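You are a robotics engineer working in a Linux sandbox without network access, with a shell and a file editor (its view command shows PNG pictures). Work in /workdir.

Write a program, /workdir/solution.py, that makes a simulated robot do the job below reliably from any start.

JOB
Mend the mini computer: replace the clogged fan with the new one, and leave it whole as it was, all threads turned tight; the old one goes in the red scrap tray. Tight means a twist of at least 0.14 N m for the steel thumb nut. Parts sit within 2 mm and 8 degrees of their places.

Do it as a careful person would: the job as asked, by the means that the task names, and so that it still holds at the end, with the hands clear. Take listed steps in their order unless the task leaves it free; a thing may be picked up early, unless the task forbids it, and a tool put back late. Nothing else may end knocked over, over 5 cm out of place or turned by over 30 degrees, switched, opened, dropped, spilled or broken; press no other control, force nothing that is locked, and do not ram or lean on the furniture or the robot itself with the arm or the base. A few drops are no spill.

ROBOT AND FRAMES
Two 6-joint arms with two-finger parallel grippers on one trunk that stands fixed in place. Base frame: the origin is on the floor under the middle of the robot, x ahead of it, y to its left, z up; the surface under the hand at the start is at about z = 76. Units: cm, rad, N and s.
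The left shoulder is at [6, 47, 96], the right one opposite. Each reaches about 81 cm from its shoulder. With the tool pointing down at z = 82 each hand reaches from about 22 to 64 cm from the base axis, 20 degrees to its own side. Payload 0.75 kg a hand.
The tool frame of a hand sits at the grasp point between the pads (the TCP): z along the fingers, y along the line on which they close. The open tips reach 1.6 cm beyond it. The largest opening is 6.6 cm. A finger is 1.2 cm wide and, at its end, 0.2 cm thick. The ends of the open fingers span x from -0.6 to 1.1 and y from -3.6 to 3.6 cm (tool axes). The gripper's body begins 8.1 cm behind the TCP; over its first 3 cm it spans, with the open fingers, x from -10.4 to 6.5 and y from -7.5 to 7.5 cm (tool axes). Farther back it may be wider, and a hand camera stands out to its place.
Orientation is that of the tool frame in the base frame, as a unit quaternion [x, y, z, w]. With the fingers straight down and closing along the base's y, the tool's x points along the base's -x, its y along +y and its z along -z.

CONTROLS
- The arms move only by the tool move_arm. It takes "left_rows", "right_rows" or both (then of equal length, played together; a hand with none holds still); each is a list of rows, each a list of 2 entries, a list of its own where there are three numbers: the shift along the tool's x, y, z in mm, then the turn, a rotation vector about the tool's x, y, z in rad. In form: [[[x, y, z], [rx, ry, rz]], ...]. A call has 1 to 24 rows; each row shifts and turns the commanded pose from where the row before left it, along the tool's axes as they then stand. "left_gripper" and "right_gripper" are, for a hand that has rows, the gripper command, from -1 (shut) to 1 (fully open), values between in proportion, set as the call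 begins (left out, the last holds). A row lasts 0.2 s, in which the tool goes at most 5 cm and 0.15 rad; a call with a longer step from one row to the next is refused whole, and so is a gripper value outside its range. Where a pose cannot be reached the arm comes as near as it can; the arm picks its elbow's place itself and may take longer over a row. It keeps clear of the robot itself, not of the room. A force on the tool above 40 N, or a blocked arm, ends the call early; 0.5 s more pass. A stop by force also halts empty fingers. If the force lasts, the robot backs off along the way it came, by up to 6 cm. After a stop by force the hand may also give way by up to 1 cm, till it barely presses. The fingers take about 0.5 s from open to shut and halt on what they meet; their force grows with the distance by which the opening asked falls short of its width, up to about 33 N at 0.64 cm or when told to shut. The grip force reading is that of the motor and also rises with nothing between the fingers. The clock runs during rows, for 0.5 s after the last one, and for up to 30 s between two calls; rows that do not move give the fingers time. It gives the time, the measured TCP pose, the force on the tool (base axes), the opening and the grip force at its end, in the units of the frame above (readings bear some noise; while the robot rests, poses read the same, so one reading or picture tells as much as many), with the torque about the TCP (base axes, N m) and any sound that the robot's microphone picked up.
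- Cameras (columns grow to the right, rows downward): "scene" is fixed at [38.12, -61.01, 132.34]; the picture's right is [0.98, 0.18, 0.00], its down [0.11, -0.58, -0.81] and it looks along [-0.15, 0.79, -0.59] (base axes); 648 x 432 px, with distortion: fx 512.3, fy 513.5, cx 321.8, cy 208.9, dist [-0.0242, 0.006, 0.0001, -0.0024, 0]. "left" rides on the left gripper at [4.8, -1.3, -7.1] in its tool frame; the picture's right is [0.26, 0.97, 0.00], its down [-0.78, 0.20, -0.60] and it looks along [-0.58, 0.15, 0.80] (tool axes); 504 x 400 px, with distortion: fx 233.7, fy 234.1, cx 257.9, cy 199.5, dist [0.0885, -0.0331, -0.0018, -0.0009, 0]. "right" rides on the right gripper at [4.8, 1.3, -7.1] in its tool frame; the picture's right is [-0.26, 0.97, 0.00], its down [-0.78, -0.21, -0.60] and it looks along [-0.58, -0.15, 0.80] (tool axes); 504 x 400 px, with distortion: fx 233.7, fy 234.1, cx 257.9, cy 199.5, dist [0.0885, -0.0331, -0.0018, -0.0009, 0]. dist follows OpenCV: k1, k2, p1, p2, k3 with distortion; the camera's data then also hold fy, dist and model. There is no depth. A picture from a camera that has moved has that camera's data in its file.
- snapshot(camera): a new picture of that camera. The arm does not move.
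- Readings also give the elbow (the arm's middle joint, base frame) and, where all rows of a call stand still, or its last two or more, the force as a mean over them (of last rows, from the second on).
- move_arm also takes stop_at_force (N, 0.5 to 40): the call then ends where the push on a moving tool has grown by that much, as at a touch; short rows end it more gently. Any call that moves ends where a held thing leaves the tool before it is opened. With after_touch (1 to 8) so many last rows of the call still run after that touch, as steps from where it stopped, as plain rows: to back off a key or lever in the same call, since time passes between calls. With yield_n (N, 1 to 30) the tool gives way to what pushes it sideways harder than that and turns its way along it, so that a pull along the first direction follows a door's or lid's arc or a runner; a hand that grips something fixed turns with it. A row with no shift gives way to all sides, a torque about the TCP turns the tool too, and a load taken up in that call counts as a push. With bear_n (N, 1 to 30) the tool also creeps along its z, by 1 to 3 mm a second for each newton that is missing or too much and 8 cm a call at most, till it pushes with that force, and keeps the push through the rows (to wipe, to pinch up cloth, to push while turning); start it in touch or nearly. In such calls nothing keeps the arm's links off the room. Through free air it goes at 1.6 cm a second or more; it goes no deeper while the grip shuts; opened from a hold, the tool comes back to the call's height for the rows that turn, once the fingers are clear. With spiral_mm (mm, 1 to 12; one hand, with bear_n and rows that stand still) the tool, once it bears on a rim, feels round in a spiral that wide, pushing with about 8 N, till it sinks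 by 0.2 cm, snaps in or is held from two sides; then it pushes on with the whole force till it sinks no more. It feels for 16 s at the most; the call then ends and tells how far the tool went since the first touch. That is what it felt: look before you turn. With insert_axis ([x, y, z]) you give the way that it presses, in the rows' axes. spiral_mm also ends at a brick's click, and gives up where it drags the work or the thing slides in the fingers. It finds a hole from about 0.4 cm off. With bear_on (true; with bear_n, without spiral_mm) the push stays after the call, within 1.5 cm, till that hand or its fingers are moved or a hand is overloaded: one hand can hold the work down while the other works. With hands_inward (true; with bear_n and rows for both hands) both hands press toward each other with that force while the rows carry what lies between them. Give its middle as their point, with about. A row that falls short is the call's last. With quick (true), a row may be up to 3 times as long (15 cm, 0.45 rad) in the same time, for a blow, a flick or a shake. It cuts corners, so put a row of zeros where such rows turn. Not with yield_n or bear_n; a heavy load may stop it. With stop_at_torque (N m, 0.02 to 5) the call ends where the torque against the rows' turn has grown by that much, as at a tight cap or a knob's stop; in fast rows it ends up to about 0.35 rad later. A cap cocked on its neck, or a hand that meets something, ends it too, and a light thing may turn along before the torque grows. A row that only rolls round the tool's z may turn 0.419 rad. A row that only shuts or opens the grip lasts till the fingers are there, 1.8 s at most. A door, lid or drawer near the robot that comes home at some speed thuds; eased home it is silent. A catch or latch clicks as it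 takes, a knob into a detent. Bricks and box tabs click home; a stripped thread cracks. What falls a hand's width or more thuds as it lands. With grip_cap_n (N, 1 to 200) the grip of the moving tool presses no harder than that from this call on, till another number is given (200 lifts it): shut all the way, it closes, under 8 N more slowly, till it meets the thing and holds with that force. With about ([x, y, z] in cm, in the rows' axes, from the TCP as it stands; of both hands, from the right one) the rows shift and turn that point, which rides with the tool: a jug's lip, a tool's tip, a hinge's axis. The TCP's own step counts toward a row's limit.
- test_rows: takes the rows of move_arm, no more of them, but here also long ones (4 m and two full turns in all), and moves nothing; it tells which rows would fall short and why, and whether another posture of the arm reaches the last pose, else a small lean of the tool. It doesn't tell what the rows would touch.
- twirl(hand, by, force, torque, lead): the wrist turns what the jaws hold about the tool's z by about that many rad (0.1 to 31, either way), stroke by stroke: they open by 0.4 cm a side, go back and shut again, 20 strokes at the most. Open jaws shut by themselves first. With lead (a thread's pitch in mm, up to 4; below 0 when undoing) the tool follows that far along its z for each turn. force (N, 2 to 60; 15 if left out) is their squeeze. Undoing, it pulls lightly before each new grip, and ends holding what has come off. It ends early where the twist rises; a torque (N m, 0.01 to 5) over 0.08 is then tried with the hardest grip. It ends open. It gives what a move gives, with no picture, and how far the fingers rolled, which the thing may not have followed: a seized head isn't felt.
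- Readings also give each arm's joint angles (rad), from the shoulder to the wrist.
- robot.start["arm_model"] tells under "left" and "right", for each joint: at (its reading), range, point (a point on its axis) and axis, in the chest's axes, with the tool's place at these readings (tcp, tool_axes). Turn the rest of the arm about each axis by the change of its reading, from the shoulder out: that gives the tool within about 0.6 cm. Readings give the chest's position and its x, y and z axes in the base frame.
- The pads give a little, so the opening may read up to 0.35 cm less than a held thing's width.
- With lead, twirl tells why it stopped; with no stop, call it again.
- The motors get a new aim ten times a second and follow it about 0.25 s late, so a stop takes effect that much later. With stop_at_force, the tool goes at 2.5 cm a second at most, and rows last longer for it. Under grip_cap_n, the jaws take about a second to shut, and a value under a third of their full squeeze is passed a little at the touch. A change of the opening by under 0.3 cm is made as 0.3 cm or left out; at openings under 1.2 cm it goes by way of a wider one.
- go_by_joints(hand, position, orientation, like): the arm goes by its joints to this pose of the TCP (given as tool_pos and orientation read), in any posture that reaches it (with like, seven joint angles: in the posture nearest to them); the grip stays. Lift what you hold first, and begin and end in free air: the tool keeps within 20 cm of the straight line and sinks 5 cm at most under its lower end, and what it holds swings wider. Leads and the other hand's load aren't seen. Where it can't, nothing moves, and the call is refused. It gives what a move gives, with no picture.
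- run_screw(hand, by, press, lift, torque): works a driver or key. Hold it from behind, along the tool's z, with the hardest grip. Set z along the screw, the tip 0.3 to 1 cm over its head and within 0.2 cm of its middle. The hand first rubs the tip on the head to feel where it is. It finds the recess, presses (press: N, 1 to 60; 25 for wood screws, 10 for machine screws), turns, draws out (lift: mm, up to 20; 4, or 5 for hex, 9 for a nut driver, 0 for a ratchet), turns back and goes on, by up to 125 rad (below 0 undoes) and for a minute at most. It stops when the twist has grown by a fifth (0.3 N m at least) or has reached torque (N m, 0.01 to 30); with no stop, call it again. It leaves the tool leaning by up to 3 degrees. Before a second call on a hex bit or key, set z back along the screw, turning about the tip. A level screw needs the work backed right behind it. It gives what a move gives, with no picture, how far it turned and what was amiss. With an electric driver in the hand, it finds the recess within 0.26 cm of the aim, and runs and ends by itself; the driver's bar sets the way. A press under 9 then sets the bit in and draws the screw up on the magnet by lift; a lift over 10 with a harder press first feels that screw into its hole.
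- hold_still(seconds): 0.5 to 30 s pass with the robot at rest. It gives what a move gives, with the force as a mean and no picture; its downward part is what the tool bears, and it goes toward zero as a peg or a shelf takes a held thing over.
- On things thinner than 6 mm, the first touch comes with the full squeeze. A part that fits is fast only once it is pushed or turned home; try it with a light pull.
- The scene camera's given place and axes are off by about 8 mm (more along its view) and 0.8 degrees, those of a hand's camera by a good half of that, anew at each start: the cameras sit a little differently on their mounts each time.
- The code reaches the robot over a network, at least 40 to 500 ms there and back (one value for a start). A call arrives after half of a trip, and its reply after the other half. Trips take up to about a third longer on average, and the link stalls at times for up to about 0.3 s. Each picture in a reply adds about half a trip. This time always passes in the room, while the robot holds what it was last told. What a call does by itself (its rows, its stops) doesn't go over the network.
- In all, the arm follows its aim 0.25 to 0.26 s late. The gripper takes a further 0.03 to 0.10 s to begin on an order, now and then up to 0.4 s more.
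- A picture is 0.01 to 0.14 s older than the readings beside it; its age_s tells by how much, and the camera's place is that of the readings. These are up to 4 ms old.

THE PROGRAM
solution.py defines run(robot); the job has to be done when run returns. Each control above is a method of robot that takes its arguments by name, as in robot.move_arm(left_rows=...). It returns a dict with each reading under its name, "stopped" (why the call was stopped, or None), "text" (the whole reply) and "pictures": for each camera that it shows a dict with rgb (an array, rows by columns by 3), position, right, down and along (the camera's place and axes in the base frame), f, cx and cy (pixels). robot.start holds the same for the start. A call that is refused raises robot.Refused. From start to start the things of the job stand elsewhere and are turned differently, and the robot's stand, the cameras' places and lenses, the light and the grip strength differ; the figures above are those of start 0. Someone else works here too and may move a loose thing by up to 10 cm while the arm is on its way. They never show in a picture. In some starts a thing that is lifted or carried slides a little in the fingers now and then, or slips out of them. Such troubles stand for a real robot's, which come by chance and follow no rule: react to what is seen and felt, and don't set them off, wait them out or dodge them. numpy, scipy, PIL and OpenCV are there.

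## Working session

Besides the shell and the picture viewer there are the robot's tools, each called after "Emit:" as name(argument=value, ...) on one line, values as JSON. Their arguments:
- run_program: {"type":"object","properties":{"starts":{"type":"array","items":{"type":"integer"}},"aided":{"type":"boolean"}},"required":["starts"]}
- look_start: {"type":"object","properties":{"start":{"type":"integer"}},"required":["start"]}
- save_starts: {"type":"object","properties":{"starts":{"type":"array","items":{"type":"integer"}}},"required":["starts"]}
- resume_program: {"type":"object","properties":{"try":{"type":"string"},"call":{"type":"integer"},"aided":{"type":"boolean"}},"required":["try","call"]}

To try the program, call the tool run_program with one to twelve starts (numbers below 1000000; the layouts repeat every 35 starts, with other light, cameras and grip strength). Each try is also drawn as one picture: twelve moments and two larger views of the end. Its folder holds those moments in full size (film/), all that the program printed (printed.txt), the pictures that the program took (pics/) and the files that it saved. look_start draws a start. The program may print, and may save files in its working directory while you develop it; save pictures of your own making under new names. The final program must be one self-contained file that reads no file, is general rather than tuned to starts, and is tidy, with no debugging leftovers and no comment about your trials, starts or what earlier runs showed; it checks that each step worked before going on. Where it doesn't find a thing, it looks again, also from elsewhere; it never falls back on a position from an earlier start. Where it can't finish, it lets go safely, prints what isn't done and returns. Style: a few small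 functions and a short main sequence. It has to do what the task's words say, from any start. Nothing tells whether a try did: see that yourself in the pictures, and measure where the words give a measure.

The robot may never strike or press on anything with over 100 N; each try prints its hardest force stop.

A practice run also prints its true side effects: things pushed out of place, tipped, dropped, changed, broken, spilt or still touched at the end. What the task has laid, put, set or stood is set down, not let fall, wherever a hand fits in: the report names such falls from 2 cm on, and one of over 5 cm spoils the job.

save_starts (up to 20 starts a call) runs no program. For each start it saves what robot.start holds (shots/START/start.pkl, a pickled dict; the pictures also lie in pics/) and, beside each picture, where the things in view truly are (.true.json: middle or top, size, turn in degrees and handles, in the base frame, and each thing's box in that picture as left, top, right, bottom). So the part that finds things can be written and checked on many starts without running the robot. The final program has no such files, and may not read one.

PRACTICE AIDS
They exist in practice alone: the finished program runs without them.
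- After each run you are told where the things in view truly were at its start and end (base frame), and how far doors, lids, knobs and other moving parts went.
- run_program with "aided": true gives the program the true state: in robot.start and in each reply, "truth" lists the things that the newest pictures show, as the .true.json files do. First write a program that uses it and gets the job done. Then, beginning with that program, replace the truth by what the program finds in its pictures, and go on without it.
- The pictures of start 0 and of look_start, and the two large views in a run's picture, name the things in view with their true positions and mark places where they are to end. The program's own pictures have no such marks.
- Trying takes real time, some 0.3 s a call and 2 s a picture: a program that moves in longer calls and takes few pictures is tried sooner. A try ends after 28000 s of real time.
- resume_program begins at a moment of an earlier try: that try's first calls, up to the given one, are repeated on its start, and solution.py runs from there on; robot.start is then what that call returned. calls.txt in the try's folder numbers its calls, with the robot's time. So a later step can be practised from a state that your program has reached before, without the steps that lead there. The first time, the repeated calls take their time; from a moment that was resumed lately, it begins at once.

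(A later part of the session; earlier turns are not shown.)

Emit:
run_program(starts=[220,255,115,290,325,360,163,189,177,183,190,203], aided=true)

```text
start 220: the program ran to its end; ended at 1308 s after 798 calls; force stops 0; side effects: none; picture: runs/072_start220/film.png
truly, at the start (base frame, cm): mini computer case middle [35.5, 6.9, 78.1], turned -57.0 degrees; vented lid middle [35.5, 6.9, 78.9], turned -57.0 degrees; new fan middle [39.0, -11.1, 76.5], turned 87.0 degrees; steel thumb nut middle [32.9, 10.9, 80.0], turned -57.0 degrees; steel thumb nut middle [38.1, 2.8, 80.0], turned -57.0 degrees; clogged fan middle [35.5, 6.9, 77.9], turned -57.0 degrees; red scrap tray top [52.0, 6.1, 76.4], turned -76.0 degrees; red scrap tray middle [52.0, 6.1, 77.1], turned -76.0 degrees; empty white reel middle [53.5, -9.5, 77.2], turned -70.0 degrees; kitchen scale tare button middle [62.4, -2.5, 77.9], slid to -0.0 (shut 0.0, open 0.2); soldering iron middle [66.1, 34.5, 79.9], turned -90.0 degrees
truly, at the end (base frame, cm): mini computer case middle [37.0, 8.1, 78.1], turned -75.0 degrees; vented lid middle [37.0, 8.0, 78.9], turned -75.0 degrees; new fan middle [37.0, 8.1, 77.9], turned -75.0 degrees; steel thumb nut middle [35.7, 12.7, 80.0], turned -35.0 degrees; steel thumb nut middle [38.2, 3.4, 80.0], turned -101.0 degrees; clogged fan middle [52.2, 5.9, 76.9], turned 29.0 degrees; red scrap tray top [52.0, 6.1, 76.4], turned -76.0 degrees; empty white reel middle [53.5, -9.5, 77.2], turned -70.0 degrees; green practice board middle [59.5, 46.5, 77.4], turned -90.0 degrees; steel board holder middle [59.5, 46.5, 76.7], turned -90.0 degrees; red scrap tray middle [52.0, 6.1, 77.1], turned -76.0 degrees; mug middle [63.0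, -17.0, 80.7], turned -120.0 degrees
truly, parts that move: kitchen scale tare button slides from 0 (shut) to 2 (open) mm: -0 at the start, -0 to -0 on the way, -0 at the end; top desk drawer slides from 0 (shut) to 360 (open) mm: 0 at the start, 0 to 0 on the way, 0 at the end; middle desk drawer slides from 0 (shut) to 360 (open) mm: 0 at the start, 0 to 0 on the way, 0 at the end
calls 798 t 1308.1 cpu 92 0:0 1:50 2:208 3:320 4:352 5:403 6:466 7:522 8:663 9:786 10:796

start 255: the program ran to its end; ended at 1287 s after 836 calls; force stops 0; side effects: none; picture: runs/072_start255/film.png
truly, at the start (base frame, cm): mini computer case middle [35.5, 6.9, 78.1], turned -57.0 degrees; vented lid middle [35.5, 6.9, 78.9], turned -57.0 degrees; new fan middle [39.0, -11.1, 76.5], turned 87.0 degrees; steel thumb nut middle [32.9, 10.9, 80.0], turned -57.0 degrees; steel thumb nut middle [38.1, 2.8, 80.0], turned -57.0 degrees; clogged fan middle [35.5, 6.9, 77.9], turned -57.0 degrees; red scrap tray top [52.0, 6.1, 76.4], turned -76.0 degrees; empty white reel middle [53.5, -9.5, 77.2], turned -70.0 degrees; red scrap tray middle [52.0, 6.1, 77.1], turned -76.0 degrees; kitchen scale tare button middle [62.4, -2.5, 77.9], slid to -0.0 (shut 0.0, open 0.2); mug middle [63.0, -17.0, 80.7], turned -120.0 degrees; top desk drawer middle [48.5, -1.9, 61.8], slid to 0.0 (shut 0.0, open 36.0); kitchen scale middle [71.0, 3.0, 76.9], turned -90.0 degrees; lid middle [77.0, -18.0, 97.0], turned -70.0 degrees
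truly, at the end (base frame, cm): mini computer case middle [35.9, 7.1, 78.1], turned -64.0 degrees; vented lid middle [35.9, 7.1, 78.9], turned -64.0 degrees; new fan middle [35.9, 7.1, 77.9], turned -64.0 degrees; steel thumb nut middle [33.8, 11.4, 80.0], turned -174.0 degrees; steel thumb nut middle [38.0, 2.8, 80.0], turned -78.0 degrees; clogged fan middle [52.2, 6.0, 76.9], turned 29.0 degrees; red scrap tray top [52.0, 6.1, 76.4], turned -76.0 degrees; empty white reel middle [53.5, -9.5, 77.2], turned -70.0 degrees; green practice board middle [59.5, 46.5, 77.4], turned -90.0 degrees; steel board holder middle [59.5, 46.5, 76.7], turned -90.0 degrees; red scrap tray middle [52.0, 6.1, 77.1], turned -76.0 degrees; soldering iron middle [66.1, 34.5, 79.9], turned -90.0 degrees; mug middle [63.0, -17.0, 80.7], turned -120.0 degrees
truly, parts that move: kitchen scale tare button slides from 0 (shut) to 2 (open) mm: -0 at the start, -0 to -0 on the way, -0 at the end; top desk drawer slides from 0 (shut) to 360 (open) mm: 0 at the start, 0 to 0 on the way, 0 at the end; middle desk drawer slides from 0 (shut) to 360 (open) mm: 0 at the start, 0 to 0 on the way, 0 at the end; soldering switch slides from 0 (shut) to 12 (open) mm: 0 at the start, 0 to 0 on the way, 0 at the end
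calls 836 t 1286.6 cpu 100 0:0 1:53 2:178 3:288 4:319 5:361 6:454 7:515 8:660 9:806 10:835

start 115: the program ran to its end; ended at 1347 s after 810 calls; force stops 0; side effects: none; picture: runs/072_start115/film.png
truly, at the start (base frame, cm): mini computer case middle [35.5, 6.9, 78.1], turned -57.0 degrees; vented lid middle [35.5, 6.9, 78.9], turned -57.0 degrees; new fan middle [39.0, -11.1, 76.5], turned 87.0 degrees; steel thumb nut middle [32.9, 10.9, 80.0], turned -57.0 degrees; steel thumb nut middle [38.1, 2.8, 80.0], turned -57.0 degrees; red scrap tray top [52.0, 6.1, 76.4], turned -76.0 degrees; empty white reel middle [53.5, -9.5, 77.2], turned -70.0 degrees; red scrap tray middle [52.0, 6.1, 77.1], turned -76.0 degrees; mug middle [63.0, -17.0, 80.7], turned -120.0 degrees; kitchen scale tare button middle [62.4, -2.5, 77.9], slid to -0.0 (shut 0.0, open 0.2); top desk drawer middle [48.5, -1.9, 61.8], slid to 0.0 (shut 0.0, open 36.0); soldering iron middle [66.1, 34.4, 79.9], turned -90.0 degrees; green practice board middle [59.5, 46.5, 77.4], turned -90.0 degrees; soldering iron rest middle [66.0, 36.0, 78.3], turned -90.0 degrees; steel board holder middle [59.5, 46.5, 76.7], turned -90.0 degrees; kitchen scale middle [71.0, 3.0, 76.9], turned -90.0 degrees
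truly, at the end (base frame, cm): mini computer case middle [37.8, 8.8, 78.1], turned -72.0 degrees; vented lid middle [37.8, 8.9, 78.9], turned -72.0 degrees; new fan middle [37.8, 8.8, 77.9], turned 18.0 degrees; steel thumb nut middle [36.3, 13.4, 80.0], turned -79.0 degrees; steel thumb nut middle [39.2, 4.3, 80.0], turned -96.0 degrees; clogged fan middle [52.2, 5.9, 76.9], turned 29.0 degrees; red scrap tray top [52.0, 6.0, 76.4], turned -76.0 degrees; empty white reel middle [53.5, -9.5, 77.2], turned -70.0 degrees; green practice board middle [59.5, 46.5, 77.4], turned -90.0 degrees; steel board holder middle [59.5, 46.5, 76.7], turned -90.0 degrees; red scrap tray middle [52.0, 6.0, 77.1], turned -76.0 degrees; soldering iron middle [66.1, 34.4, 79.9], turned -90.0 degrees; mug middle [63.0, -17.0, 80.7], turned -120.0 degrees
truly, parts that move: kitchen scale tare button slides from 0 (shut) to 2 (open) mm: -0 at the start, -0 to -0 on the way, -0 at the end; top desk drawer slides from 0 (shut) to 360 (open) mm: 0 at the start, 0 to 0 on the way, 0 at the end; middle desk drawer slides from 0 (shut) to 360 (open) mm: 0 at the start, 0 to 0 on the way, 0 at the end
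calls 810 t 1346.5 cpu 96 0:0 1:50 2:181 3:289 4:316 5:359 6:420 7:460 8:638 9:798 10:808

start 290: the program ran to its end; ended at 1608 s after 909 calls; force stops 0; side effects: none; picture: runs/072_start290/film.png
truly, at the start (base frame, cm): mini computer case middle [35.5, 6.9, 78.1], turned -57.0 degrees; vented lid middle [35.5, 6.9, 78.9], turned -57.0 degrees; new fan middle [39.0, -11.1, 76.5], turned 87.0 degrees; steel thumb nut middle [32.9, 10.9, 80.0], turned -57.0 degrees; steel thumb nut middle [38.1, 2.8, 80.0], turned -57.0 degrees; clogged fan middle [35.5, 6.9, 77.9], turned -57.0 degrees; red scrap tray top [52.0, 6.1, 76.4], turned -76.0 degrees; red scrap tray middle [52.0, 6.1, 77.1], turned -76.0 degrees; soldering iron middle [66.1, 34.5, 79.9], turned -90.0 degrees; empty white reel middle [53.5, -9.5, 77.2], turned -70.0 degrees; soldering iron rest middle [66.0, 36.0, 78.3], turned -90.0 degrees; kitchen scale tare button middle [62.4, -2.5, 77.9], slid to -0.0 (shut 0.0, open 0.2); green practice board middle [59.5, 46.5, 77.4], turned -90.0 degrees; steel board holder middle [59.5, 46.5, 76.7], turned -90.0 degrees
truly, at the end (base frame, cm): mini computer case middle [36.7, 7.0, 78.1], turned -56.0 degrees; vented lid middle [36.8, 7.0, 78.9], turned -56.0 degrees; new fan middle [36.7, 7.0, 77.9], turned -146.0 degrees; steel thumb nut middle [34.1, 10.9, 80.0], turned -63.0 degrees; steel thumb nut middle [39.4, 3.0, 80.0], turned -52.0 degrees; clogged fan middle [52.1, 6.0, 76.9], turned 28.0 degrees; red scrap tray top [52.0, 6.1, 76.4], turned -76.0 degrees; empty white reel middle [53.5, -9.5, 77.2], turned -70.0 degrees; green practice board middle [59.5, 46.5, 77.4], turned -90.0 degrees; steel board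 holder middle [59.5, 46.5, 76.7], turned -90.0 degrees; red scrap tray middle [52.0, 6.1, 77.1], turned -76.0 degrees; mug middle [63.0, -17.0, 80.7], turned -120.0 degrees; soldering iron middle [66.1, 34.5, 79.9], turned -90.0 degrees
truly, parts that move: kitchen scale tare button slides from 0 (shut) to 2 (open) mm: -0 at the start, -0 to -0 on the way, -0 at the end; top desk drawer slides from 0 (shut) to 360 (open) mm: 0 at the start, 0 to 0 on the way, 0 at the end; middle desk drawer slides from 0 (shut) to 360 (open) mm: 0 at the start, 0 to 0 on the way, 0 at the end
calls 909 t 1607.6 cpu 112 0:0 1:50 2:216 3:356 4:390 5:444 6:503 7:544 8:714 9:878 10:908

start 325: the program ran to its end; ended at 1388 s after 915 calls; force stops 0; side effects: none; picture: runs/072_start325/film.png
truly, at the start (base frame, cm): mini computer case middle [35.5, 6.9, 78.1], turned -57.0 degrees; vented lid middle [35.5, 6.9, 78.9], turned -57.0 degrees; new fan middle [39.0, -11.1, 76.5], turned 87.0 degrees; steel thumb nut middle [32.9, 10.9, 80.0], turned -57.0 degrees; steel thumb nut middle [38.1, 2.8, 80.0], turned -57.0 degrees; clogged fan middle [35.5, 6.9, 77.9], turned -57.0 degrees; red scrap tray top [52.0, 6.1, 76.4], turned -76.0 degrees; red scrap tray middle [52.0, 6.1, 77.1], turned -76.0 degrees; empty white reel middle [53.5, -9.5, 77.2], turned -70.0 degrees
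truly, at the end (base frame, cm): mini computer case middle [36.8, 7.1, 78.1], turned -54.0 degrees; vented lid middle [36.8, 7.1, 78.9], turned -54.0 degrees; new fan middle [36.8, 7.1, 77.9], turned -144.0 degrees; steel thumb nut middle [34.0, 11.0, 80.0], turned 28.0 degrees; steel thumb nut middle [39.6, 3.2, 80.0], turned -12.0 degrees; clogged fan middle [52.0, 6.0, 76.9], turned -151.0 degrees; red scrap tray top [52.0, 5.9, 76.4], turned -76.0 degrees; empty white reel middle [53.5, -9.5, 77.2], turned -70.0 degrees; green practice board middle [59.5, 46.5, 77.4], turned -90.0 degrees; steel board holder middle [59.5, 46.5, 76.7], turned -90.0 degrees; red scrap tray middle [52.0, 5.9, 77.1], turned -76.0 degrees; soldering iron middle [66.1, 34.4, 79.9], turned -90.0 degrees; mug middle [63.0, -17.0, 80.7], turned -120.0 degrees
truly, parts that move: kitchen scale tare button slides from 0 (shut) to 2 (open) mm: -0 at the start, -0 to -0 on the way, -0 at the end; top desk drawer slides from 0 (shut) to 360 (open) mm: 0 at the start, 0 to 0 on the way, 0 at the end; middle desk drawer slides from 0 (shut) to 360 (open) mm: 0 at the start, 0 to 0 on the way, 0 at the end
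550 fit new fan: the new fan does not snap in
calls 915 t 1388.5 cpu 107 0:0 1:53 2:180 3:337 4:362 5:414 6:599 7:656 8:778 9:884 10:914

start 360: the program ran to its end; ended at 1505 s after 997 calls; force stops 0; side effects: none; picture: runs/072_start360/film.png
truly, at the start (base frame, cm): mini computer case middle [35.5, 6.9, 78.1], turned -57.0 degrees; vented lid middle [35.5, 6.9, 78.9], turned -57.0 degrees; new fan middle [39.0, -11.1, 76.5], turned 87.0 degrees; steel thumb nut middle [32.9, 10.9, 80.0], turned -57.0 degrees; steel thumb nut middle [38.1, 2.8, 80.0], turned -57.0 degrees; clogged fan middle [35.5, 6.9, 77.9], turned -57.0 degrees; red scrap tray top [52.0, 6.1, 76.4], turned -76.0 degrees; empty white reel middle [53.5, -9.5, 77.2], turned -70.0 degrees; red scrap tray middle [52.0, 6.1, 77.1], turned -76.0 degrees; soldering iron middle [66.1, 34.5, 79.9], turned -90.0 degrees; mug middle [63.0, -17.0, 80.7], turned -120.0 degrees; kitchen scale tare button middle [62.4, -2.5, 77.9], slid to -0.0 (shut 0.0, open 0.2); soldering iron rest middle [66.0, 36.0, 78.3], turned -90.0 degrees; steel board holder middle [59.5, 46.5, 76.7], turned -90.0 degrees; top desk drawer middle [48.5, -1.9, 61.8], slid to 0.0 (shut 0.0, open 36.0); soldering iron lead middle [77.3, 21.6, 76.6]
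truly, at the end (base frame, cm): mini computer case middle [36.7, 7.4, 78.1], turned -62.0 degrees; vented lid middle [36.7, 7.5, 78.9], turned -62.0 degrees; new fan middle [36.7, 7.4, 77.9], turned -62.0 degrees; steel thumb nut middle [34.4, 11.7, 80.0], turned 59.0 degrees; steel thumb nut middle [39.0, 3.2, 80.0], turned -79.0 degrees; clogged fan middle [52.1, 6.0, 76.9], turned 178.0 degrees; red scrap tray top [52.0, 6.1, 76.4], turned -76.0 degrees; empty white reel middle [53.5, -9.5, 77.2], turned -70.0 degrees; red scrap tray middle [52.0, 6.1, 77.1], turned -76.0 degrees; mug middle [63.0, -17.0, 80.7], turned -120.0 degrees
truly, parts that move: kitchen scale tare button slides from 0 (shut) to 2 (open) mm: -0 at the start, -0 to -0 on the way, -0 at the end; top desk drawer slides from 0 (shut) to 360 (open) mm: 0 at the start, 0 to 0 on the way, 0 at the end; middle desk drawer slides from 0 (shut) to 360 (open) mm: 0 at the start, 0 to 0 on the way, 0 at the end
390 scrap old fan: the old fan does not come out
calls 997 t 1504.9 cpu 119 0:0 1:50 2:180 3:309 4:339 5:450 6:536 7:597 8:759 9:964 10:996

start 163: the program ran to its end; ended at 1364 s after 880 calls; force stops 0; side effects: none; picture: runs/072_start163/film.png
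truly, at the start (base frame, cm): mini computer case middle [34.5, -2.3, 78.1], turned -103.0 degrees; vented lid middle [34.5, -2.3, 78.9], turned -103.0 degrees; new fan middle [37.9, 11.5, 76.5], turned -145.0 degrees; steel thumb nut middle [35.6, 2.4, 80.0], turned -103.0 degrees; steel thumb nut middle [33.4, -7.0, 80.0], turned -103.0 degrees; clogged fan middle [34.5, -2.3, 77.9], turned -103.0 degrees; red scrap tray top [47.0, -0.3, 76.4], turned 161.0 degrees; red scrap tray middle [47.0, -0.3, 77.1], turned 161.0 degrees; empty white reel middle [48.5, -14.5, 77.2], turned -70.0 degrees; soldering iron middle [61.1, 29.4, 79.9], turned -90.0 degrees; mug middle [58.0, -22.0, 80.7], turned -120.0 degrees; kitchen scale tare button middle [57.4, -7.5, 77.9], slid to -0.0 (shut 0.0, open 0.2); lid middle [72.0, -23.0, 97.0], turned -70.0 degrees; soldering iron rest middle [61.0, 31.0, 78.3], turned -90.0 degrees; green practice board middle [54.5, 41.5, 77.4], turned -90.0 degrees; steel board holder middle [54.5, 41.5, 76.7], turned -90.0 degrees
truly, at the end (base frame, cm): mini computer case middle [34.6, -2.0, 78.1], turned -104.0 degrees; vented lid middle [34.6, -2.0, 78.9], turned -104.0 degrees; new fan middle [34.6, -2.0, 78.0], turned -14.0 degrees; steel thumb nut middle [35.8, 2.7, 80.0], turned -171.0 degrees; steel thumb nut middle [33.4, -6.6, 80.0], turned -88.0 degrees; clogged fan middle [47.3, -0.1, 76.9], turned 161.0 degrees; red scrap tray top [47.1, -0.4, 76.4], turned 161.0 degrees; empty white reel middle [48.5, -14.5, 77.2], turned -70.0 degrees; green practice board middle [54.5, 41.5, 77.4], turned -90.0 degrees; steel board holder middle [54.5, 41.5, 76.7], turned -90.0 degrees; mug middle [58.0, -22.0, 80.7], turned -120.0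 degrees; red scrap tray middle [47.1, -0.4, 77.1], turned 161.0 degrees
truly, parts that move: kitchen scale tare button slides from 0 (shut) to 2 (open) mm: -0 at the start, -0 to -0 on the way, -0 at the end; top desk drawer slides from 0 (shut) to 360 (open) mm: 0 at the start, 0 to 0 on the way, 0 at the end; middle desk drawer slides from 0 (shut) to 360 (open) mm: 0 at the start, 0 to 0 on the way, 0 at the end; soldering switch slides from 0 (shut) to 12 (open) mm: 0 at the start, 0 to 0 on the way, 0 at the end
343 scrap old fan: the old fan does not come out
539 screw on nut: the case is out of sight
calls 880 t 1364.3 cpu 100 0:0 1:50 2:182 3:289 4:316 5:402 6:438 7:512 8:704 9:849 10:879

start 189: the program ran to its end; ended at 1585 s after 804 calls; force stops 0; side effects: none; picture: runs/072_start189/film.png
truly, at the start (base frame, cm): mini computer case middle [43.2, -1.2, 78.1], turned -80.0 degrees; vented lid middle [43.2, -1.2, 78.9], turned -80.0 degrees; new fan middle [38.2, 12.3, 76.5], turned 32.0 degrees; steel thumb nut middle [42.4, 3.5, 80.0], turned -80.0 degrees; steel thumb nut middle [44.1, -6.0, 80.0], turned -80.0 degrees; red scrap tray top [35.0, -15.5, 76.4], turned 169.0 degrees; red scrap tray middle [35.0, -15.5, 77.1], turned 169.0 degrees; empty white reel middle [48.5, -14.5, 77.2], turned -70.0 degrees; mug middle [58.0, -22.0, 80.7], turned -120.0 degrees; lid middle [72.0, -23.0, 97.0], turned -70.0 degrees; kitchen scale tare button middle [57.4, -7.5, 77.9], slid to -0.0 (shut 0.0, open 0.2); soldering iron middle [61.1, 29.4, 79.9], turned -90.0 degrees; water bottle middle [72.0, -23.0, 86.6], turned -70.0 degrees; soldering iron rest middle [61.0, 31.0, 78.3], turned -90.0 degrees; green practice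 board middle [54.5, 41.5, 77.4], turned -90.0 degrees; steel board holder middle [54.5, 41.5, 76.7], turned -90.0 degrees
truly, at the end (base frame, cm): mini computer case middle [43.5, -1.2, 78.1], turned -80.0 degrees; vented lid middle [43.6, -1.2, 78.9], turned -80.0 degrees; new fan middle [43.5, -1.2, 77.9], turned -170.0 degrees; steel thumb nut middle [42.7, 3.5, 80.0], turned -65.0 degrees; steel thumb nut middle [44.4, -6.0, 80.0], turned -34.0 degrees; clogged fan middle [34.9, -15.3, 76.9], turned -176.0 degrees; red scrap tray top [35.0, -15.5, 76.4], turned 169.0 degrees; red scrap tray middle [35.0, -15.5, 77.1], turned 169.0 degrees; empty white reel middle [48.5, -14.5, 77.2], turned -70.0 degrees; green practice board middle [54.5, 41.5, 77.4], turned -90.0 degrees; steel board holder middle [54.5, 41.5, 76.7], turned -90.0 degrees; mug middle [58.0, -22.0, 80.7], turned -120.0 degrees; soldering iron middle [61.1, 29.4, 79.9], turned -90.0 degrees; soldering iron rest middle [61.0, 31.0, 78.3], turned -90.0 degrees; kitchen scale tare button middle [57.4, -7.5, 77.9], slid to -0.0 (shut 0.0, open 0.2)
truly, parts that move: kitchen scale tare button slides from 0 (shut) to 2 (open) mm: -0 at the start, -0 to -0 on the way, -0 at the end; top desk drawer slides from 0 (shut) to 360 (open) mm: 0 at the start, 0 to 0 on the way, 0 at the end; spray head slides from 0 (shut) to 5 (open) mm: -0 at the start, -0 to -0 on the way, -0 at the end
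calls 804 t 1584.7 cpu 94 0:0 1:50 2:182 3:348 4:380 5:454 6:492 7:550 8:665 9:771 10:803

start 177: the program ran to its end; ended at 1361 s after 805 calls; force stops 0; side effects: none; picture: runs/072_start177/film.png
truly, at the start (base frame, cm): mini computer case middle [39.5, 15.7, 78.1], turned -61.0 degrees; vented lid middle [39.5, 15.7, 78.9], turned -61.0 degrees; new fan middle [44.5, -1.5, 76.5], turned -24.0 degrees; steel thumb nut middle [37.2, 19.9, 80.0], turned -61.0 degrees; steel thumb nut middle [41.9, 11.5, 80.0], turned -61.0 degrees; clogged fan middle [39.5, 15.7, 77.9], turned -61.0 degrees; red scrap tray top [41.7, -17.9, 76.4], turned -78.0 degrees; red scrap tray middle [41.7, -17.9, 77.1], turned -78.0 degrees; green practice board middle [59.5, 46.5, 77.4], turned -90.0 degrees; steel board holder middle [59.5, 46.5, 76.7], turned -90.0 degrees; empty white reel middle [53.5, -9.5, 77.2], turned -70.0 degrees; soldering iron middle [66.1, 34.5, 79.9], turned -90.0 degrees; soldering iron rest middle [66.0, 36.0, 78.3], turned -90.0 degrees; kitchen scale tare button middle [62.4, -2.5, 77.9], slid to -0.0 (shut 0.0, open 0.2); mug middle [63.0, -17.0, 80.7], turned -120.0 degrees; white battery charger middle [72.0, 51.5, 77.7], turned -88.0 degrees
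truly, at the end (base frame, cm): mini computer case middle [40.2, 16.9, 78.1], turned -52.0 degrees; vented lid middle [40.2, 17.0, 78.9], turned -51.0 degrees; new fan middle [40.2, 16.9, 77.9], turned 38.0 degrees; steel thumb nut middle [37.2, 20.7, 80.0], turned -173.0 degrees; steel thumb nut middle [43.2, 13.2, 80.0], turned -14.0 degrees; clogged fan middle [41.7, -17.8, 76.9], turned 87.0 degrees; red scrap tray top [41.7, -17.9, 76.4], turned -78.0 degrees; red scrap tray middle [41.7, -17.9, 77.1], turned -78.0 degrees; empty white reel middle [53.5, -9.5, 77.2], turned -70.0 degrees; soldering iron middle [66.1, 34.5, 79.9], turned -90.0 degrees; mug middle [63.0, -17.0, 80.7], turned -120.0 degrees
truly, parts that move: kitchen scale tare button slides from 0 (shut) to 2 (open) mm: -0 at the start, -0 to -0 on the way, -0 at the end; top desk drawer slides from 0 (shut) to 360 (open) mm: 0 at the start, 0 to 0 on the way, 0 at the end; middle desk drawer slides from 0 (shut) to 360 (open) mm: 0 at the start, 0 to 0 on the way, 0 at the end
280 take off lid: stopped in row 24 (left hand): the held thing left the tool; the commanded pose is now the measured one
calls 805 t 1360.8 cpu 100 0:0 1:50 2:156 3:264 4:312 5:388 6:450 7:502 8:655 9:776 10:804

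start 183: the program ran to its end; ended at 1332 s after 770 calls; force stops 0; side effects: none; picture: runs/072_start183/film.png
truly, at the start (base frame, cm): mini computer case middle [43.1, 5.6, 78.1], turned -116.0 degrees; vented lid middle [43.1, 5.6, 78.9], turned -116.0 degrees; new fan middle [46.4, -7.4, 76.5], turned 131.0 degrees; steel thumb nut middle [45.3, 9.9, 80.0], turned -116.0 degrees; steel thumb nut middle [41.0, 1.3, 80.0], turned -116.0 degrees; clogged fan middle [43.1, 5.6, 77.9], turned -116.0 degrees; red scrap tray top [46.9, -21.7, 76.4], turned -82.0 degrees; red scrap tray middle [46.9, -21.7, 77.1], turned -82.0 degrees; empty white reel middle [58.5, -14.5, 77.2], turned -70.0 degrees; mug middle [68.0, -22.0, 80.7], turned -120.0 degrees; kitchen scale tare button middle [67.4, -7.5, 77.9], slid to -0.0 (shut 0.0, open 0.2); soldering iron middle [71.1, 29.4, 79.9], turned -90.0 degrees; top desk drawer middle [53.5, -6.9, 61.8], slid to 0.0 (shut 0.0, open 36.0); soldering iron rest middle [71.0, 31.0, 78.3], turned -90.0 degrees; green practice board middle [64.5, 41.5, 77.4], turned -90.0 degrees; steel board holder middle [64.5, 41.5, 76.7], turned -90.0 degrees
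truly, at the end (base frame, cm): mini computer case middle [42.3, 8.7, 78.1], turned -132.0 degrees; vented lid middle [42.4, 8.7, 78.9], turned -132.0 degrees; new fan middle [42.3, 8.7, 77.9], turned 138.0 degrees; steel thumb nut middle [45.5, 12.2, 80.0], turned -90.0 degrees; steel thumb nut middle [39.1, 5.1, 80.0], turned -147.0 degrees; clogged fan middle [47.1, -21.5, 76.9], turned -97.0 degrees; red scrap tray top [46.9, -21.7, 76.4], turned -82.0 degrees; red scrap tray middle [46.9, -21.7, 77.1], turned -82.0 degrees; empty white reel middle [58.5, -14.5, 77.2], turned -70.0 degrees; steel board holder middle [64.5, 41.5, 76.7], turned -90.0 degrees
truly, parts that move: kitchen scale tare button slides from 0 (shut) to 2 (open) mm: -0 at the start, -0 to -0 on the way, -0 at the end; top desk drawer slides from 0 (shut) to 360 (open) mm: 0 at the start, 0 to 0 on the way, 0 at the end; middle desk drawer slides from 0 (shut) to 360 (open) mm: 0 at the start, 0 to 0 on the way, 0 at the end
calls 770 t 1332.1 cpu 90 0:0 1:58 2:170 3:317 4:342 5:416 6:469 7:511 8:646 9:758 10:768

start 190: the program ran to its end; ended at 1407 s after 749 calls; force stops 0; side effects: none; picture: runs/072_start190/film.png
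truly, at the start (base frame, cm): mini computer case middle [35.2, 5.2, 78.1], turned -151.0 degrees; vented lid middle [35.2, 5.2, 78.9], turned -151.0 degrees; new fan middle [48.5, -1.9, 76.5], turned -12.0 degrees; steel thumb nut middle [39.4, 7.5, 80.0], turned -151.0 degrees; steel thumb nut middle [31.0, 2.9, 80.0], turned -151.0 degrees; clogged fan middle [35.2, 5.2, 77.9], turned -151.0 degrees; red scrap tray top [36.0, -14.5, 76.4], turned 91.0 degrees; red scrap tray middle [36.0, -14.5, 77.1], turned 91.0 degrees; empty white reel middle [48.5, -14.5, 77.2], turned -70.0 degrees; kitchen scale tare button middle [57.4, -7.5, 77.9], slid to -0.0 (shut 0.0, open 0.2); mug middle [58.0, -22.0, 80.7], turned -120.0 degrees; lid middle [72.0, -23.0, 97.0], turned -70.0 degrees; soldering iron middle [61.1, 29.5, 79.9], turned -90.0 degrees; kitchen scale middle [66.0, -2.0, 76.9], turned -90.0 degrees; soldering iron rest middle [61.0, 31.0, 78.3], turned -90.0 degrees; water bottle middle [72.0, -23.0, 86.6], turned -70.0 degrees
truly, at the end (base frame, cm): mini computer case middle [35.6, 6.4, 78.1], turned -135.0 degrees; vented lid middle [35.7, 6.4, 78.9], turned -135.0 degrees; steel thumb nut middle [39.0, 9.8, 80.0], turned -139.0 degrees; steel thumb nut middle [32.2, 3.0, 80.0], turned -152.0 degrees; clogged fan middle [36.0, -14.5, 76.9], turned 91.0 degrees; red scrap tray top [36.0, -14.5, 76.4], turned 91.0 degrees; red scrap tray middle [36.0, -14.5, 77.1], turned 91.0 degrees; empty white reel middle [48.5, -14.5, 77.2], turned -70.0 degrees; mug middle [58.0, -22.0, 80.7], turned -120.0 degrees; kitchen scale tare button middle [57.4, -7.5, 77.9], slid to -0.0 (shut 0.0, open 0.2)
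truly, parts that move: kitchen scale tare button slides from 0 (shut) to 2 (open) mm: -0 at the start, -0 to -0 on the way, -0 at the end; top desk drawer slides from 0 (shut) to 360 (open) mm: 0 at the start, 0 to 0 on the way, 0 at the end; spray head slides from 0 (shut) to 5 (open) mm: -0 at the start, -0 to -0 on the way, -0 at the end; middle desk drawer slides from 0 (shut) to 360 (open) mm: 0 at the start, 0 to 0 on the way, 0 at the end; soldering switch slides from 0 (shut) to 12 (open) mm: 0 at the start, 0 to 0 on the way, 0 at the end
461 put on lid: the lid is out of sight
calls 749 t 1407.3 cpu 89 0:0 1:50 2:172 3:278 4:303 5:390 6:453 7:507 8:623 9:737 10:747

start 203: the program ran to its end; ended at 1234 s after 731 calls; force stops 0; side effects: none; picture: runs/072_start203/film.png
truly, at the start (base frame, cm): mini computer case middle [43.7, -5.9, 78.1], turned -141.0 degrees; vented lid middle [43.7, -5.9, 78.9], turned -141.0 degrees; new fan middle [50.0, -17.2, 76.5], turned 158.0 degrees; steel thumb nut middle [47.4, -2.9, 80.0], turned -141.0 degrees; steel thumb nut middle [40.0, -9.0, 80.0], turned -141.0 degrees; red scrap tray top [30.6, -17.1, 76.4], turned -162.0 degrees; empty white reel middle [38.2, -30.4, 77.2], turned -115.0 degrees; kitchen scale tare button middle [49.4, -31.7, 77.9], slid to -0.0 (shut 0.0, open 0.2); red scrap tray middle [30.6, -17.1, 77.1], turned -162.0 degrees; mug middle [39.6, -42.4, 80.7], turned -165.0 degrees; lid middle [48.8, -53.0, 97.0], turned -115.0 degrees; kitchen scale middle [59.4, -33.9, 76.9], turned -135.0 degrees; water bottle middle [48.8, -53.0, 86.6], turned -115.0 degrees; top desk drawer middle [40.0, -21.5, 61.8], slid to 0.0 (shut 0.0, open 36.0); soldering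 iron middle [78.2, -8.2, 79.9], turned -135.0 degrees
truly, at the end (base frame, cm): mini computer case middle [43.8, -5.9, 78.1], turned -139.0 degrees; vented lid middle [43.8, -5.9, 78.9], turned -140.0 degrees; new fan middle [43.8, -5.9, 77.9], turned 131.0 degrees; steel thumb nut middle [47.4, -2.8, 80.0], turned -153.0 degrees; steel thumb nut middle [40.1, -9.0, 80.0], turned -90.0 degrees; clogged fan middle [30.8, -17.0, 76.9], turned 33.0 degrees; red scrap tray top [30.7, -17.0, 76.4], turned -162.0 degrees; empty white reel middle [38.2, -30.4, 77.2], turned -115.0 degrees; mug middle [39.6, -42.4, 80.7], turned -165.0 degrees; red scrap tray middle [30.7, -17.0, 77.1], turned -162.0 degrees; kitchen scale tare button middle [49.4, -31.7, 77.9], slid to -0.0 (shut 0.0, open 0.2); lid middle [48.8, -53.0, 97.0], turned -115.0 degrees; water bottle middle [48.8, -53.0, 86.6], turned -115.0 degrees; kitchen scale middle [59.4, -33.9, 76.9], turned -135.0 degrees
truly, parts that move: kitchen scale tare button slides from 0 (shut) to 2 (open) mm: -0 at the start, -0 to -0 on the way, -0 at the end; top desk drawer slides from 0 (shut) to 360 (open) mm: 0 at the start, 0 to 0 on the way, 0 at the end; middle desk drawer slides from 0 (shut) to 360 (open) mm: 0 at the start, 0 to 0 on the way, 0 at the end
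calls 731 t 1234.4 cpu 85 0:0 1:49 2:175 3:287 4:317 5:361 6:392 7:427 8:547 9:700 10:730
```

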